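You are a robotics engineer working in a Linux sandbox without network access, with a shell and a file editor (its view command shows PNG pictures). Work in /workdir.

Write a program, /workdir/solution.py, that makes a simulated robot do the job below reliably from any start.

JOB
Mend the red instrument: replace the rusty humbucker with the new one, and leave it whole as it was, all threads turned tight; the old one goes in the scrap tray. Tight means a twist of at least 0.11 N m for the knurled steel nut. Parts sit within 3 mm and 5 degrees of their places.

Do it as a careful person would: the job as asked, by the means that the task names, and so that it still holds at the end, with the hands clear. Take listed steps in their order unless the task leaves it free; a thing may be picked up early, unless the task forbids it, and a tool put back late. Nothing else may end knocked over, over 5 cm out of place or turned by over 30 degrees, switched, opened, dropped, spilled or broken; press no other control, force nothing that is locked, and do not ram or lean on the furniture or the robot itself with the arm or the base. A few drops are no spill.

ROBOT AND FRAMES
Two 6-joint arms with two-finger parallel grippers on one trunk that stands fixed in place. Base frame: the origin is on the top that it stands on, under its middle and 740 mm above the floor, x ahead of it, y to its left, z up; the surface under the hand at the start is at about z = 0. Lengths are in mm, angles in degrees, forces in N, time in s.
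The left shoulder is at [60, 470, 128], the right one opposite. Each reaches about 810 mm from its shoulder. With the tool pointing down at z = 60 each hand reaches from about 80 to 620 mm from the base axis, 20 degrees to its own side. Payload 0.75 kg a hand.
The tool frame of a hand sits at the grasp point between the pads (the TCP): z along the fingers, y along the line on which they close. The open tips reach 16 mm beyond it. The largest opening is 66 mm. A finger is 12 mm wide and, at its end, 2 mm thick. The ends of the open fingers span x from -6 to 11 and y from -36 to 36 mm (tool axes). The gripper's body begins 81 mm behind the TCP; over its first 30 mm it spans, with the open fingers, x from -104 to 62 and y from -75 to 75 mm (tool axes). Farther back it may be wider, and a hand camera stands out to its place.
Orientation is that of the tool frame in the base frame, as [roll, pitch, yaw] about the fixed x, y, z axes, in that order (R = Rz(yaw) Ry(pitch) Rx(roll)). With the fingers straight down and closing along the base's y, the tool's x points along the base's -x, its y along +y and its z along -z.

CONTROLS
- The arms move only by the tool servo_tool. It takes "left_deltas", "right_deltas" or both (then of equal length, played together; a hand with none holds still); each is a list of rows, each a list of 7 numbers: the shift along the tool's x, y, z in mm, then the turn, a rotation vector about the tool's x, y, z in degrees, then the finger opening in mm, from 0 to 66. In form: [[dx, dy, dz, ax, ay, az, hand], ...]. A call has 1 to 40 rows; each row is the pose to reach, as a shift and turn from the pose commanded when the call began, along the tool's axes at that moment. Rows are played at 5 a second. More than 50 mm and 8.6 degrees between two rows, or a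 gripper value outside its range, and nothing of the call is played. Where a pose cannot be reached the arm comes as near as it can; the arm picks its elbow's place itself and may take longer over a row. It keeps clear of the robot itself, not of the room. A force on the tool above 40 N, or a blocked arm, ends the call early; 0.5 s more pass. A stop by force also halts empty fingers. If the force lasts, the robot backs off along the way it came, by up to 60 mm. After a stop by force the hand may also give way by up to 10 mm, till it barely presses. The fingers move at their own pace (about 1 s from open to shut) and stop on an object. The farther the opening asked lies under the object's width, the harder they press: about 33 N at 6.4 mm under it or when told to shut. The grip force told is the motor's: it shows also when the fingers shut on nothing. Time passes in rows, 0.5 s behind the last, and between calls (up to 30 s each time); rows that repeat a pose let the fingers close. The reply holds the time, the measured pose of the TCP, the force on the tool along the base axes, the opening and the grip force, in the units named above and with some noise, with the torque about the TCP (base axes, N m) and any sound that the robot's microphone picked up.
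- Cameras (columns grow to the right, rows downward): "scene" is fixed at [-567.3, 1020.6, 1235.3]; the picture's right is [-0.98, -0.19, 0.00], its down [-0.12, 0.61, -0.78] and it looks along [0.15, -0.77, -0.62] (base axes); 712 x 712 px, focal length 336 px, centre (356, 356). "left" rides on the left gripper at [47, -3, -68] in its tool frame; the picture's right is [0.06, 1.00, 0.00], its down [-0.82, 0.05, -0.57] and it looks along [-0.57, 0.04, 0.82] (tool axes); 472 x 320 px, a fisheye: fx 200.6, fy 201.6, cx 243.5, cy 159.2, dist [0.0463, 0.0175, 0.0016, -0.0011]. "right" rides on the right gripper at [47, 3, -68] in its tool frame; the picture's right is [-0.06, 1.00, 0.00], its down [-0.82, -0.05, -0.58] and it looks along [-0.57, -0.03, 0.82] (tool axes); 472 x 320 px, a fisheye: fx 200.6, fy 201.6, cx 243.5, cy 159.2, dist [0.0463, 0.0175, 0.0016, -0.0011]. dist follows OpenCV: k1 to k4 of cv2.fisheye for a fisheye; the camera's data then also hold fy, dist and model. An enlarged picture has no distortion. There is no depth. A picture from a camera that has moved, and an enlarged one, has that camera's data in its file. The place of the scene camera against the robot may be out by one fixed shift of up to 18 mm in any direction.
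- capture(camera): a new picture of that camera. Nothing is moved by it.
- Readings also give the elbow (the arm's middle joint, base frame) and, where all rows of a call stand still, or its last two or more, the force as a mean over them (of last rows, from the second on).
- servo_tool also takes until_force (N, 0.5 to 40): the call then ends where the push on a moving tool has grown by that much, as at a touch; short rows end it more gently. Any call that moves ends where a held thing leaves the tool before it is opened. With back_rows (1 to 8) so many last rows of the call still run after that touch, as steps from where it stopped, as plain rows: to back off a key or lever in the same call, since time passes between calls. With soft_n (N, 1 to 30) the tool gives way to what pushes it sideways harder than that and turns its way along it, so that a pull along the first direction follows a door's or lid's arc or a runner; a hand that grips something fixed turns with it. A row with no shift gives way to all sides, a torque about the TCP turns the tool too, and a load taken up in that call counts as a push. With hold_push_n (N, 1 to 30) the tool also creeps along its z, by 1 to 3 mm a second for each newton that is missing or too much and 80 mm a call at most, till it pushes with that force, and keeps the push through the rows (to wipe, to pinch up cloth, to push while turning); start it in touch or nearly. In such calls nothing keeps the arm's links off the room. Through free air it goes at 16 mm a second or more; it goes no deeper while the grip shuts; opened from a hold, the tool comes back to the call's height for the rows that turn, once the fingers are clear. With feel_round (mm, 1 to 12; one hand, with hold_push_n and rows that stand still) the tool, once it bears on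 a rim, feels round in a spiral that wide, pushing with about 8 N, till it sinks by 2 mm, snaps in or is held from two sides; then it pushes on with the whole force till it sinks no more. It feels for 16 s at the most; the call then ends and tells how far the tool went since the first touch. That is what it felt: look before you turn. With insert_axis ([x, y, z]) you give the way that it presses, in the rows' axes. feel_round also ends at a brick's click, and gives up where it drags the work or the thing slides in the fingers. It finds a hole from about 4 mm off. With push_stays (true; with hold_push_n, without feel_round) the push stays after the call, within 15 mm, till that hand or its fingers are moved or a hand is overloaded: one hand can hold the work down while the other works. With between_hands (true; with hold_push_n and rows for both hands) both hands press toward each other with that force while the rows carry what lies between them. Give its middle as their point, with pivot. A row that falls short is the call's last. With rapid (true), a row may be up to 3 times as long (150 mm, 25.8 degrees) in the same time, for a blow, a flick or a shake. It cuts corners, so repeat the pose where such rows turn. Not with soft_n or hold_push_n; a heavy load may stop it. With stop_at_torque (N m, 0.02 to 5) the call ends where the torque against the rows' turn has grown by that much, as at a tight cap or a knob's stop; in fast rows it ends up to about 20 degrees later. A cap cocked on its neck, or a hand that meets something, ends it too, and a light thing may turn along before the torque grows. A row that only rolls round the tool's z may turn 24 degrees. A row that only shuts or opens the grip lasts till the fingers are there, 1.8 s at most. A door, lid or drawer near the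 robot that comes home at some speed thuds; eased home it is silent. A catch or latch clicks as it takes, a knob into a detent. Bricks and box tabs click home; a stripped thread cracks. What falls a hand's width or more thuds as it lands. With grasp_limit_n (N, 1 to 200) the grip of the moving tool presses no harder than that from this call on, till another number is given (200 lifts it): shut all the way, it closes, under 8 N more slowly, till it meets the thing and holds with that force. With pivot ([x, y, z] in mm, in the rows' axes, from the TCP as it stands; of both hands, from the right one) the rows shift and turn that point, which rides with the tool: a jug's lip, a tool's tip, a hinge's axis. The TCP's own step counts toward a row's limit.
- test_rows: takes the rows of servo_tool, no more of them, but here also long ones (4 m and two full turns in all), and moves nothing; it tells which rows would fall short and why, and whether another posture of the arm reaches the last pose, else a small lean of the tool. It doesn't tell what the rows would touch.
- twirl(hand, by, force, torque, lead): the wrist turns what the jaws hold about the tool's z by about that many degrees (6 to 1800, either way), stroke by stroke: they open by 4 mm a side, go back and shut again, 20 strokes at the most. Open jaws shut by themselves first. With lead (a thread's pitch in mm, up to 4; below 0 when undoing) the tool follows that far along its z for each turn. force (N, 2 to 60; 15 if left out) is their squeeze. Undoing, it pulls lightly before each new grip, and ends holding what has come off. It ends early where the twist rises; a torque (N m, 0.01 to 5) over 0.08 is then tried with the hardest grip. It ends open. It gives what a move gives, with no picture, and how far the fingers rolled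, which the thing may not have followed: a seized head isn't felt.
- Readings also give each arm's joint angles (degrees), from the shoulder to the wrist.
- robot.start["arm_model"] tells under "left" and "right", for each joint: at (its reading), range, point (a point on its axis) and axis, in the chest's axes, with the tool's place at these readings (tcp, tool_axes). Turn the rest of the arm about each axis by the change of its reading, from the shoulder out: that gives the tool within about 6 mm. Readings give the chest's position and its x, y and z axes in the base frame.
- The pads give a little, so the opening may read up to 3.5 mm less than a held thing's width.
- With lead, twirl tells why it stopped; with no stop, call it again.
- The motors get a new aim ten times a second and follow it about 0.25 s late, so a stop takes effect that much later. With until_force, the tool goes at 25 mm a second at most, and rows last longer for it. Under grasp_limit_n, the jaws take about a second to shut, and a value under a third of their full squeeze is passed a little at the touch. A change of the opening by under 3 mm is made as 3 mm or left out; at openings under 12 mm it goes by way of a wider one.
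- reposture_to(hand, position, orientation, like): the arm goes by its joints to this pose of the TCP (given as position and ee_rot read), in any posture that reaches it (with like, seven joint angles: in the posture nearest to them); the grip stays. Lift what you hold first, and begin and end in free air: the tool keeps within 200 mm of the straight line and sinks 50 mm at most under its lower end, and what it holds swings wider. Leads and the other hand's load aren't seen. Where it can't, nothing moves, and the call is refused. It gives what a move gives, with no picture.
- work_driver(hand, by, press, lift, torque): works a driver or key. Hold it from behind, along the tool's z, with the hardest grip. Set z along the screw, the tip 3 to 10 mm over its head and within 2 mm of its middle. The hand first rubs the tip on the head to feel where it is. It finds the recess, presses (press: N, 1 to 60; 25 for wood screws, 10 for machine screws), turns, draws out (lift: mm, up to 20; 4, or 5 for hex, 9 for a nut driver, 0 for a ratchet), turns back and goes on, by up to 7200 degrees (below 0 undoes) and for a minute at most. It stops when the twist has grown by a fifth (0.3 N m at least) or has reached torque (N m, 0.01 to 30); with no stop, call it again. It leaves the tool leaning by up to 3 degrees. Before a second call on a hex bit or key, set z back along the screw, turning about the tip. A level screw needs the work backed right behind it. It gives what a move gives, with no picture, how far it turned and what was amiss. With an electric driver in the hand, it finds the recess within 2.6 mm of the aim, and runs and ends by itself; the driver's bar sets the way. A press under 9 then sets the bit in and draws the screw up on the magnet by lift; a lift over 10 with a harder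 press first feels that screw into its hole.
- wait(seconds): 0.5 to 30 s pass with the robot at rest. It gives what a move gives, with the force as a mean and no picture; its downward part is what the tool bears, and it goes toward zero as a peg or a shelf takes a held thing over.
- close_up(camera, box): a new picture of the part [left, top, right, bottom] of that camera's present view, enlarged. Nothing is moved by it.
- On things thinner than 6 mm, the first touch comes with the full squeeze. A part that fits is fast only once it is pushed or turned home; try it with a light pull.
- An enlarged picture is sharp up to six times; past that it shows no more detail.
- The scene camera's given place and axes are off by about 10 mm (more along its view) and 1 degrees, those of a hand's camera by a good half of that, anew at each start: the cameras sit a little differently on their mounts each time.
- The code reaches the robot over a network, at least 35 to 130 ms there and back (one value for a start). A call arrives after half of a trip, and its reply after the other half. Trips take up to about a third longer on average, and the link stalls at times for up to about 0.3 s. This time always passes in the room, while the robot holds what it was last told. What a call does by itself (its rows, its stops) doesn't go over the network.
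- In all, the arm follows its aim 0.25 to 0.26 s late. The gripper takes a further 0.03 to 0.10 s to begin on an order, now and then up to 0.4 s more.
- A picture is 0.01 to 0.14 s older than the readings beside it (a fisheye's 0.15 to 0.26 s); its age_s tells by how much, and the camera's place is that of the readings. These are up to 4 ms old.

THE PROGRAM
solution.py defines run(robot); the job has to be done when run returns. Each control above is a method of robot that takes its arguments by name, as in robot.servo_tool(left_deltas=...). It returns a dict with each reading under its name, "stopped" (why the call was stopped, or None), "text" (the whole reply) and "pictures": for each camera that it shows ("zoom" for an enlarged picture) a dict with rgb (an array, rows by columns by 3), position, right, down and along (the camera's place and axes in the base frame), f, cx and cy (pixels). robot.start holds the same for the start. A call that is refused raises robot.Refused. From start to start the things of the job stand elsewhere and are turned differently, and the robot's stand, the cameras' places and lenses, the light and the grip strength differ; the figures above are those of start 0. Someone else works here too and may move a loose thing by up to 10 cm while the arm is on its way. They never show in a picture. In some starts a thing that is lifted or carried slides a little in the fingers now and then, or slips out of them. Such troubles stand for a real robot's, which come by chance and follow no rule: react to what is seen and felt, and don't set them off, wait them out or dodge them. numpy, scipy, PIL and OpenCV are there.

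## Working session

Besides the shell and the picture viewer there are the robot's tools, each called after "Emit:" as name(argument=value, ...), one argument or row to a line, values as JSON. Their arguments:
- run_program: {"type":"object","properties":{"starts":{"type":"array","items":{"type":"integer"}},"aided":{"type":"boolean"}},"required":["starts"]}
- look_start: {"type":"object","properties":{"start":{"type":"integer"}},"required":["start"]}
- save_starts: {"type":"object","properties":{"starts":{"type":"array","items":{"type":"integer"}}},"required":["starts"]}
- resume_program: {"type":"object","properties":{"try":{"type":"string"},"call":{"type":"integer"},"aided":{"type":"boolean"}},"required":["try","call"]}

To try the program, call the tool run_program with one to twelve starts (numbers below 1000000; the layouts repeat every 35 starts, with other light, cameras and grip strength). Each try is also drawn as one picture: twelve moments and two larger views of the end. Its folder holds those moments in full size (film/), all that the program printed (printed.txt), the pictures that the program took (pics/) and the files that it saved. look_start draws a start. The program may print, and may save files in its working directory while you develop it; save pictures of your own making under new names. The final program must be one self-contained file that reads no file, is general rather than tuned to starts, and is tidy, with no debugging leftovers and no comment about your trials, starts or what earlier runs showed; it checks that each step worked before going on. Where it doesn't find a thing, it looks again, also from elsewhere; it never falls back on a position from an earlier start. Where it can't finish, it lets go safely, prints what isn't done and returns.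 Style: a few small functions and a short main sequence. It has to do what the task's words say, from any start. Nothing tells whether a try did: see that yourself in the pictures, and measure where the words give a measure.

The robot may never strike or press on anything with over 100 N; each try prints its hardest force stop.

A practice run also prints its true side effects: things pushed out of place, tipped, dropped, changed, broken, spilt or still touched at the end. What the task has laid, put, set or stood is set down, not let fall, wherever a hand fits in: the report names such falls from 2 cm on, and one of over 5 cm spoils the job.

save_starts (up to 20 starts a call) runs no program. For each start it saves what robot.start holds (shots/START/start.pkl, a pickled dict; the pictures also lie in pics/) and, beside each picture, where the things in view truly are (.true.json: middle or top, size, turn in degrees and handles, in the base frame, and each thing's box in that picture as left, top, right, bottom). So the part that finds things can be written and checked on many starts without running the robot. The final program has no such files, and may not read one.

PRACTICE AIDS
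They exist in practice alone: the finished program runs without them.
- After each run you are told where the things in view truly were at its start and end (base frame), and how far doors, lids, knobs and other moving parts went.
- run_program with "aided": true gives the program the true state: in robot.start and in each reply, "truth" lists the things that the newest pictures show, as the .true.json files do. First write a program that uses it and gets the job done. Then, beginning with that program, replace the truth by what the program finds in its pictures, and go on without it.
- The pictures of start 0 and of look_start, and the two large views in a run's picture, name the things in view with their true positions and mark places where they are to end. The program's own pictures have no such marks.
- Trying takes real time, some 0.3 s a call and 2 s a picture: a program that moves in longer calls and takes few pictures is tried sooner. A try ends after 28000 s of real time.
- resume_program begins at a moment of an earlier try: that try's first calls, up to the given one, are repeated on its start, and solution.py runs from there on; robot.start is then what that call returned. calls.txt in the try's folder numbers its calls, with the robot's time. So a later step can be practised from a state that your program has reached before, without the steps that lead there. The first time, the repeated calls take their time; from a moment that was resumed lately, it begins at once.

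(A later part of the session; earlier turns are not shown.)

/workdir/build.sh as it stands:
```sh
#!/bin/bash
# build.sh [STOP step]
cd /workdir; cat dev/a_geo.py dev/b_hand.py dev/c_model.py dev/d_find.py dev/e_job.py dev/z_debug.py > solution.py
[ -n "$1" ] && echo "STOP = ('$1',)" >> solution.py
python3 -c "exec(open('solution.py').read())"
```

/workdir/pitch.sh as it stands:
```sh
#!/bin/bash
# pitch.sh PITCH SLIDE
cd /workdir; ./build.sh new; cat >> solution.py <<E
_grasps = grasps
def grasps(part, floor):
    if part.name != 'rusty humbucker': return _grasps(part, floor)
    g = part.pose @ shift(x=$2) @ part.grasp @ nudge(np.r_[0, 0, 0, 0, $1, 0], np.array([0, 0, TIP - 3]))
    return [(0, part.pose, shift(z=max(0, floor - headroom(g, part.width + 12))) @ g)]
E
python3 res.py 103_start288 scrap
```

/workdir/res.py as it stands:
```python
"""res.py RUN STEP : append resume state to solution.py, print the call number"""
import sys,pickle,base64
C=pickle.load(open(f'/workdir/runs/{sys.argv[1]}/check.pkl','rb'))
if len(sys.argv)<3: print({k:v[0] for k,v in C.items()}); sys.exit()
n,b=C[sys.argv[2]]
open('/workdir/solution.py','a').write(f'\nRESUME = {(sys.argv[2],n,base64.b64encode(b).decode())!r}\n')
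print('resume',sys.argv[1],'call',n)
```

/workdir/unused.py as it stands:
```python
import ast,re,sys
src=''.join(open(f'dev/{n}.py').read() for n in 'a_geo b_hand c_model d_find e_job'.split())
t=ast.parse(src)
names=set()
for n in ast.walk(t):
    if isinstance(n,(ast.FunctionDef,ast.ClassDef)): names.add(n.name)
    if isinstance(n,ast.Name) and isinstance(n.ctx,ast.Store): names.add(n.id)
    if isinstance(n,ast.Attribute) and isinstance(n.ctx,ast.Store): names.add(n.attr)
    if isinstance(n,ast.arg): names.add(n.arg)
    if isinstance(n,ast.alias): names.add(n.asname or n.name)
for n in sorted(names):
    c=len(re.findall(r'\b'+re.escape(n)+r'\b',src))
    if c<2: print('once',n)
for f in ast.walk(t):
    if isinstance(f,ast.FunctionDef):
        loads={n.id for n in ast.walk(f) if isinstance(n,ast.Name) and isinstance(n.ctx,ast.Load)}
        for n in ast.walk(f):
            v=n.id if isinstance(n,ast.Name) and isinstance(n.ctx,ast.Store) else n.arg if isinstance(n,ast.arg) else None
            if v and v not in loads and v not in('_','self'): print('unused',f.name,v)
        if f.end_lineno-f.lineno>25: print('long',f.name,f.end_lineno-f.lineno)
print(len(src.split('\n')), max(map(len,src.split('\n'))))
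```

Emit:
resume_program(
  try="103_start288",
  call=405,
  aided=true,
)

```text
start 288: the program ran to its end; ended at 592 s after 53 calls; force stops 0; side effects: scratch plate is still touched; picture: runs/104_start288/film.png
truly, at the start (base frame, mm): new humbucker middle [77.0, -312.0, 14.0], turned -51.0 degrees; scratch plate middle [349.0, 17.0, 58.0], turned -90.0 degrees; knurled steel nut middle [277.0, 65.0, 56.0], turned -90.0 degrees; knurled steel nut middle [266.0, -33.0, 56.0], turned -90.0 degrees; dome knob middle [277.0, 65.0, 71.0], turned -90.0 degrees; dome knob middle [270.0, 15.0, 71.0], turned -90.0 degrees; rusty humbucker middle [366.0, -13.0, 50.0], turned -90.0 degrees; scrap tray top [362.0, -382.0, 4.0], turned -111.0 degrees; scrap tray middle [362.0, -382.0, 15.0], turned -111.0 degrees; leaflet middle [622.0, -113.0, 133.0], turned -89.0 degrees; bass tuner middle [202.0, 325.0, 28.0], turned -92.0 degrees
truly, at the end (base frame, mm): new humbucker middle [77.0, -312.0, 14.0], turned -51.0 degrees; scratch plate middle [311.0, 227.0, 123.0], turned -91.0 degrees; knurled steel nut middle [202.0, 221.0, 4.0], turned -73.0 degrees; dome knob middle [242.0, 181.0, 9.0], turned -93.0 degrees; dome knob middle [289.0, 169.0, 9.0], turned -95.0 degrees; rusty humbucker middle [350.0, -383.0, 18.0], turned 158.0 degrees; scrap tray top [362.0, -382.0, 4.0], turned -111.0 degrees; scrap tray middle [362.0, -382.0, 15.0], turned -111.0 degrees; bass tuner middle [202.0, 325.0, 28.0], turned -92.0 degrees; folded teal t-shirt middle [327.0, -644.0, 10.0], turned -91.0 degrees; folded teal t-shirt middle [324.0, -648.0, 31.0], turned -89.0 degrees; bass tuner middle [204.0, 440.0, 28.0], turned -88.0 degrees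; bass neck middle [415.0, 566.0, 13.0], turned -90.0 degrees; leaflet middle [622.0, -113.0, 133.0], turned -89.0 degrees; bass tuner middle [201.0, 555.0, 28.0], turned -94.0 degrees
```

```bash
cd /workdir && cp solution_099.py solution.py; d=$(ls -d runs/104*); grep -v '^$' $d/printed.txt | grep -v -E "home_in|   fit (open|tray)|tune|> fix" | cut -c1-150 | tail -26
```

```text
  r feel [358.3  -5.5  80.4] miss [-0.1 -3.4  0. ] [-0.6  0.3 -0. ] gap 49.0 c424 
  r grip at [359.4  -5.5  80.2] j6 -80.8 F [0.1, -0.5, 0.5] Tz 0.04 gap 37.4 c428 
  r take [359.4  -5.5 110.2] miss [1.2 1.  2. ] [ 0.1 -0.3 -0.1] gap 37.4 c429 
   fit rusty_model #[6] share 0.85 ev 5.5 d [-0.5  -0.09 -0.16] [-0.02 -0.15  0.2 ]
   fit rusty_model #[6] share 0.74 ev 4.0 d [-0.12  0.    0.04] [-0.08  0.08  0.  ]
   fit rusty_model #[6] share 0.69 ev 3.3 d [0.01 0.03 0.04] [ 0.13 -0.14  0.05]
 > see_held True [12.59 -0.12 -1.96 -0.04 30.34 -0.12]
  r rise [358.   -6.5 133.5] miss [0.1 1.1 2.6] [-0.  -0.1  0.2] gap 37.4 c431 
  r travel [ 345.6 -386.5  136. ] miss [ 0.7  0.2 -4.1] [-0.2  0.6  0.2] gap 37.4 c432 
  r travel [ 345.6 -386.5  136. ] miss [-0.4  0.8  1. ] [ 0.1  0.1 -0.1] gap 37.4 c439 
  r travel [ 340.9 -385.8   87.5] miss [ 0.5 -0.3  0.7] [ 0.1 -0.3  0.1] gap 37.4 c441 
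  r feel [ 340.9 -385.8   37.5] miss [  1.8   0.  -20.7] [ 0.5 -0.7  0. ] gap 37.4 c443 stopped in row 11 (right hand): the force on the tool changed 
  r feel [ 340.9 -385.8   37.5] miss [  4.2   0.4 -19.2] [ 0.6 -1.3  0. ] gap 37.4 c445 stopped in row 3 (right hand): the force on the tool changed b
  r feel [ 340.9 -385.8   37.5] miss [  4.7   0.8 -17.5] [ 0.9 -1.5 -0.4] gap 37.4 c447 stopped in row 3 (right hand): the force on the tool changed b
  r feel [ 340.9 -385.8   37.5] miss [-1.2 -2.4 -3.1] [-0.1  0.1  0.1] gap 37.4 c449 stopped in row 7 (right hand): the force on the tool changed by a
  r feel [ 340.9 -385.8   37.5] miss [-0.8 -1.7 -3.5] [ 0.1 -0.1 -0.1] gap 37.4 c451 stopped in row 3 (right hand): the force on the tool changed by a
  r feel [ 340.9 -385.8   37.5] miss [-0.4 -1.4 -3.1] [-0.1  0.1 -0.8] gap 37.4 c453 stopped in row 3 (right hand): the force on the tool changed by a
   fit rusty_model #[8] share 0.22 ev -3.1 d [-0.83 -1.33  1.77] [-2.07 -2.8   2.99]
   fit rusty_model #[9] share 0.96 ev 7.1 d [-0.53 -3.85  0.55] [-27.91  10.24   0.02]
 > see_held True [ 2.29 -0.13 -0.93  0.25  0.62  0.41]
  r grip at [ 342.3 -384.4   41. ] j6 -132.0 F [-0.5, -0.1, -1.7] Tz 0.06 gap 48.5 c456 
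  r release [ 343.  -384.6   81. ] miss [-0.3 -1.2 -2.2] [-0.3  0.1 -0.5] gap 48.5 c457 
   fit rusty_model #[10] share 0.94 ev 7.2 d [-0.82 -0.7   1.73] [ 1.32  1.41 -0.57]
== new call 458
FINISHED
. . . . . 
```

```bash
cd /workdir && ./pitch.sh -45 -12
```

```text
resume 103_start288 call 405
```

Emit:
resume_program(
  try="103_start288",
  call=405,
  aided=true,
)

```text
start 288: the program ran to its end; ended at 664 s after 235 calls; force stops 0; side effects: scratch plate is still touched; picture: runs/105_start288/film.png
truly, at the start (base frame, mm): new humbucker middle [77.0, -312.0, 14.0], turned -51.0 degrees; scratch plate middle [349.0, 17.0, 58.0], turned -90.0 degrees; knurled steel nut middle [277.0, 65.0, 56.0], turned -90.0 degrees; knurled steel nut middle [266.0, -33.0, 56.0], turned -90.0 degrees; dome knob middle [277.0, 65.0, 71.0], turned -90.0 degrees; dome knob middle [270.0, 15.0, 71.0], turned -90.0 degrees; rusty humbucker middle [366.0, -13.0, 50.0], turned -90.0 degrees; scrap tray top [362.0, -382.0, 4.0], turned -111.0 degrees; scrap tray middle [362.0, -382.0, 15.0], turned -111.0 degrees; leaflet middle [622.0, -113.0, 133.0], turned -89.0 degrees; bass tuner middle [202.0, 325.0, 28.0], turned -92.0 degrees
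truly, at the end (base frame, mm): new humbucker middle [77.0, -312.0, 14.0], turned -51.0 degrees; scratch plate middle [311.0, 226.0, 123.0], turned -91.0 degrees; knurled steel nut middle [195.0, 174.0, 4.0], turned -70.0 degrees; knurled steel nut middle [202.0, 221.0, 4.0], turned -73.0 degrees; dome knob middle [242.0, 181.0, 9.0], turned -93.0 degrees; dome knob middle [289.0, 169.0, 9.0], turned -95.0 degrees; rusty humbucker middle [366.0, -13.0, 50.0], turned -90.0 degrees; scrap tray top [362.0, -382.0, 4.0], turned -111.0 degrees; bass tuner middle [202.0, 325.0, 28.0], turned -92.0 degrees; leaflet middle [622.0, -113.0, 133.0], turned -89.0 degrees; bass neck middle [415.0, 566.0, 13.0], turned -90.0 degrees; scrap tray middle [362.0, -382.0, 15.0], turned -111.0 degrees; bass tuner middle [201.0, 555.0, 28.0], turned -94.0 degrees
```

```bash
cd /workdir && ./pitch.sh -30 24
```

```text
resume 103_start288 call 405
```

Emit:
resume_program(
  try="103_start288",
  call=405,
  aided=true,
)

```text
start 288: the program ran to its end; ended at 584 s after 44 calls; force stops 0; side effects: scratch plate is still touched; picture: runs/106_start288/film.png
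truly, at the start (base frame, mm): new humbucker middle [77.0, -312.0, 14.0], turned -51.0 degrees; scratch plate middle [349.0, 17.0, 58.0], turned -90.0 degrees; knurled steel nut middle [277.0, 65.0, 56.0], turned -90.0 degrees; knurled steel nut middle [266.0, -33.0, 56.0], turned -90.0 degrees; dome knob middle [277.0, 65.0, 71.0], turned -90.0 degrees; dome knob middle [270.0, 15.0, 71.0], turned -90.0 degrees; rusty humbucker middle [366.0, -13.0, 50.0], turned -90.0 degrees; scrap tray top [362.0, -382.0, 4.0], turned -111.0 degrees; scrap tray middle [362.0, -382.0, 15.0], turned -111.0 degrees; leaflet middle [622.0, -113.0, 133.0], turned -89.0 degrees; bass tuner middle [202.0, 325.0, 28.0], turned -92.0 degrees
truly, at the end (base frame, mm): new humbucker middle [77.0, -312.0, 14.0], turned -51.0 degrees; scratch plate middle [311.0, 227.0, 123.0], turned -91.0 degrees; knurled steel nut middle [195.0, 174.0, 4.0], turned -70.0 degrees; knurled steel nut middle [202.0, 221.0, 4.0], turned -73.0 degrees; dome knob middle [242.0, 181.0, 9.0], turned -93.0 degrees; dome knob middle [289.0, 169.0, 9.0], turned -95.0 degrees; rusty humbucker middle [349.0, -375.0, 18.0], turned 159.0 degrees; scrap tray top [362.0, -382.0, 4.0], turned -111.0 degrees; scrap tray middle [362.0, -382.0, 15.0], turned -111.0 degrees; folded teal t-shirt middle [327.0, -644.0, 10.0], turned -91.0 degrees; folded teal t-shirt middle [324.0, -648.0, 31.0], turned -89.0 degrees; bass tuner middle [202.0, 325.0, 28.0], turned -92.0 degrees; bass neck middle [415.0, 566.0, 13.0], turned -90.0 degrees; leaflet middle [622.0, -113.0, 133.0], turned -89.0 degrees; bass tuner middle [201.0, 555.0, 28.0], turned -94.0 degrees
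```

```bash
cd /workdir && ./pitch.sh 30 0
```

```text
resume 103_start288 call 405
```

Emit:
resume_program(
  try="103_start288",
  call=405,
  aided=true,
)

```text
start 288: the program ran to its end; ended at 661 s after 165 calls; force stops 0; side effects: scratch plate is still touched; picture: runs/107_start288/film.png
truly, at the start (base frame, mm): new humbucker middle [77.0, -312.0, 14.0], turned -51.0 degrees; scratch plate middle [349.0, 17.0, 58.0], turned -90.0 degrees; knurled steel nut middle [277.0, 65.0, 56.0], turned -90.0 degrees; knurled steel nut middle [266.0, -33.0, 56.0], turned -90.0 degrees; dome knob middle [277.0, 65.0, 71.0], turned -90.0 degrees; dome knob middle [270.0, 15.0, 71.0], turned -90.0 degrees; rusty humbucker middle [366.0, -13.0, 50.0], turned -90.0 degrees; scrap tray top [362.0, -382.0, 4.0], turned -111.0 degrees; scrap tray middle [362.0, -382.0, 15.0], turned -111.0 degrees; leaflet middle [622.0, -113.0, 133.0], turned -89.0 degrees; bass tuner middle [202.0, 325.0, 28.0], turned -92.0 degrees
truly, at the end (base frame, mm): new humbucker middle [77.0, -312.0, 14.0], turned -51.0 degrees; scratch plate middle [311.0, 226.0, 123.0], turned -91.0 degrees; knurled steel nut middle [195.0, 174.0, 4.0], turned -70.0 degrees; knurled steel nut middle [202.0, 221.0, 4.0], turned -73.0 degrees; dome knob middle [242.0, 181.0, 9.0], turned -93.0 degrees; dome knob middle [289.0, 169.0, 9.0], turned -95.0 degrees; rusty humbucker middle [366.0, -13.0, 50.0], turned -90.0 degrees; scrap tray top [362.0, -382.0, 4.0], turned -111.0 degrees; leaflet middle [622.0, -113.0, 133.0], turned -89.0 degrees; bass tuner middle [202.0, 325.0, 28.0], turned -92.0 degrees; bass neck middle [415.0, 566.0, 13.0], turned -90.0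 degrees; scrap tray middle [362.0, -382.0, 15.0], turned -111.0 degrees; bass tuner middle [201.0, 555.0, 28.0], turned -94.0 degrees
```

```bash
cd /workdir && cp solution_099.py solution.py; for d in runs/105* runs/106* runs/107*; do echo $d; grep -v '^$' $d/printed.txt | grep -E "r feel|see_held|Trying|Begin|FAIL|FINI|r grip|search" | cut -c1-90 | tail -14; done
```

```text
runs/105_start288
Trying again: the rusty humbucker lies out of the right hand's reach
Beginning the step again: the right hand does not get hold of the rusty humbucker
Trying again: the rusty humbucker lies out of the right hand's reach
 > search rusty humbucker [350.  -18.5  35.9  -0.    0.5] mid [350. -18.  49.] true [([366
Trying again: the rusty humbucker lies out of the right hand's reach
 > search rusty humbucker [350.  -18.5  35.9   0.7   0.5] mid [350. -18.  49.] true [([366
Trying again: the rusty humbucker lies out of the right hand's reach
 > search rusty humbucker [349.9 -18.5  36.    0.    0.8] mid [350. -18.  49.] true [([366
Trying again: the rusty humbucker lies out of the right hand's reach
 > search rusty humbucker [339.7 -18.5  36.    0.1   0.6] mid [340. -19.  49.] true [([366
Trying again: the rusty humbucker lies out of the right hand's reach
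 > search rusty humbucker [339.8 -18.4  35.7  -0.    0.6] mid [340. -18.  49.] true [([366
Trying again: the rusty humbucker lies out of the right hand's reach
FAILED scrap the right hand does not get hold of the rusty humbucker || right hand would f
runs/106_start288
  r feel [381.8  -5.8  80.5] miss [1.3 0.3 1.6] [ 0.5 -0.1 -0.1] gap 49.0 c424 
  r grip at [382.2  -6.1  80.2] j6 -77.3 F [2.4, 3.9, 1.6] Tz -0.05 gap 37.4 c427 
 > see_held True [ 32.84   0.02 -12.96  -0.67  29.54  -0.08]
  r feel [ 333.4 -403.5   26.3] miss [ -0.1  -0.9 -22.4] [-0.1 -0.  -0.7] gap 37.4 c442 st
  r feel [ 333.4 -403.5   26.3] miss [  0.9  -1.3 -22.3] [-0.2 -0.3 -0.8] gap 37.4 c444 st
  r feel [ 333.4 -403.5   26.3] miss [  0.8  -1.7 -21.8] [-0.4 -0.3 -0.8] gap 37.4 c446 st
  r grip at [ 332.8 -402.2   48.3] j6 -129.5 F [-2.1, -0.9, -0.8] Tz 0.02 gap 48.5 c447 
FINISHED
runs/107_start288
Trying again: the rusty humbucker lies out of the right hand's reach
Beginning the step again: the right hand does not get hold of the rusty humbucker
Trying again: the rusty humbucker lies out of the right hand's reach
 > search rusty humbucker [349.7 -18.5  35.9   0.    0.9] mid [350. -18.  49.] true [([366
Trying again: the rusty humbucker lies out of the right hand's reach
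 > search rusty humbucker [349.7 -18.4  35.8   0.    0.8] mid [350. -18.  49.] true [([366
Trying again: the rusty humbucker lies out of the right hand's reach
 > search rusty humbucker [339.5 -18.4  36.    0.1   0.9] mid [340. -18.  49.] true [([366
Trying again: the rusty humbucker lies out of the right hand's reach
 > search rusty humbucker [350.1 -18.4  35.9  -0.    0.6] mid [350. -18.  49.] true [([366
Trying again: the rusty humbucker lies out of the right hand's reach
 > search rusty humbucker [339.8 -18.5  36.1   0.    0.6] mid [340. -18.  49.] true [([366
Trying again: the rusty humbucker lies out of the right hand's reach
FAILED scrap the right hand does not get hold of the rusty humbucker || 1.31 times; it has
```

```bash
cd /workdir && ls && cat final.sh && diff <(cat dev/*.py) <(cat dev_099/*.py) | head -80
```

```text
__pycache__
b1.py
b2.py
b3.py
b4.py
b5.py
ba1.pkl
ba2.pkl
ba3.pkl
bf.py
build.sh
dev
dev_043b
dev_046
dev_049
dev_050
dev_052
dev_055
dev_061
dev_066
dev_069
dev_072
dev_083
dev_085
dev_095
dev_097
dev_099
dl.sh
drops.sh
e1.py
e_tmp.py
ed.py
f1.pkl
f1.py
f1init.pkl
final.sh
fitlib.py
fs.py
geo.py
j1.py
j2.py
j3.py
k1.py
k2.py
k3.py
k4.py
l2.py
lay.py
lm.py
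m.png
m2.png
mock.py
mont.py
o.py
p1.pkl
p1.py
p2.pkl
p2.py
p2m.py
p3.pkl
p3.py
p4.pkl
p4.py
p5.py
p6.py
p7.py
p8.pkl
p8.py
pfit.py
pics
pitch.sh
pl.py
pm.py
pr.sh
q1.py
q10.py
q11.py
q12.py
q13.py
q14.py
q15.py
q16.py
q17.py
q17_knob.pkl
q17_new.pkl
q17_nut.pkl
q18.py
q19.py
q2.py
q20.py
q21.py
q21_knob.pkl
q21_new.pkl
q21_nut.pkl
q21_rusty.pkl
q22.py
q23.py
q24.py
q25.py
q26.py
q27.py
q28.py
q29.py
q3.py
q30.py
q31.py
q32.py
q33.py
q34.py
q35.pkl
q35.py
q36.py
q37.py
q38.py
q39.py
q4.py
q40.py
q41.pkl
q41.py
q42.py
q43.npy
q43.py
q44.pkl
q44.py
q45.py
q46.py
q47.py
q5.py
q6.py
q7.py
q8.py
q9.py
r1.pkl
r1.py
res.py
rings.pkl
rp.py
runs
s1.py
sh.py
shots
sm.sh
solution.py
solution_085.py
solution_095.py
solution_097.py
solution_099.py
st.sh
start0
t5.py
tdrop.py
tdrop2.py
tdrop3.py
top.py
tr.py
troll.py
u1.pkl
u1.py
unused.py
v1.py
#!/bin/bash
cd /workdir; cat dev/a_geo.py dev/b_hand.py dev/c_model.py dev/d_find.py dev/e_job.py > solution.py
python3 -c "exec(open('solution.py').read())"
1608,1612c1608
<         unsupported = all(hand.feel(shift(z=-depth) @ goal, 6) for depth in (20, 40))
<         height = offset(goal, hand.pose)[2]
<         if not -10 < height < 15:                   # it may have tipped in the fingers
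<             hand.see_held()
<         if unsupported or height > 15:
---
>         if hand.feel(shift(z=-20) @ goal, 6) or offset(goal, hand.pose)[2] > 15:
```

```bash
cd /workdir && ./final.sh && cp solution.py solution_108.py && python3 unused.py; awk 'length > 120' solution.py | wc -l; wc -l solution.py; diff solution.py solution_099.py; sed -n 1585,1635p solution.py
```

```text
long fit 27
unused any_tone b
unused fingers_model eye
unused plate_model view
unused body_model eye
unused body_model view
unused posts_model eye
unused posts_model view
unused new_model view
unused rusty_model view
unused nut_model view
unused knob_model view
unused tray_model view
long scrap_rusty 26
1798 120
0
1797 solution.py
1335,1339c1335
<         unsupported = all(hand.feel(shift(z=-depth) @ goal, 6) for depth in (20, 40))
<         height = offset(goal, hand.pose)[2]
<         if not -10 < height < 15:                   # it may have tipped in the fingers
<             hand.see_held()
<         if unsupported or height > 15:
---
>         if hand.feel(shift(z=-20) @ goal, 6) or offset(goal, hand.pose)[2] > 15:
        ends.append((hand.read[:3, 3], hand.pose[:3, 3]))
    (read, seen), (read_to, seen_to) = ends
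    turn = np.degrees(np.angle(complex(*(read_to - read)[:2]) / complex(*(seen_to - seen)[:2])))
    correction = nudge(np.r_[(read_to - seen_to)[:2], 0, 0, 0, turn], seen_to)
    hand.error = offset(hand.read, correction @ hand.pose)
    return correction @ M


def find_instrument(bench):
    hand = bench.left
    for lookout in lookouts(hand, (360, 60)):
        hand.travel(lookout)
        views = hand.look_around()
        places = likely_places(top_view(views, PLATE_TOP), COVER, 1, 2)
        M = next((M for M in places if hand.fix(closed_model, M, views)), None)
        if M is not None and (G := survey(hand, M)) is not None:
            return bench.lay_out(G)
    raise Failed("the red instrument is nowhere to be seen")


def find_supplies(bench):
    rest(bench.left)
    bench.search(bench.right, bench.tray)
    bench.search(bench.right, bench.new)


def take_off(bench, part):
    """Take a knob or a nut off its post and set it on the mat."""
    hand = bench.hand_for(part)
    spot = bench.free_spot(hand, part, part.grasp)

    def onto_mat():
        gone = at(bench.barred, spot[:3, 3]) or any(part.distance(spot, other.pose) < 35 for other in bench.lying())
        bench.set_down(hand, bench.free_spot(hand, part, part.grasp) if gone else spot)
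    bench.handle(hand, part, onto_mat)


def pull_knob(bench, k):
    take_off(bench, bench.knobs[k])


def undo_nut(bench, k):
    take_off(bench, bench.nuts[k])


def lift_plate(bench):
    hand = bench.left

    def hold_aside():
        bench.model = open_model
        hand.travel(bench.G @ shift(-40, 210, 64) @ inv(hand.held))
```

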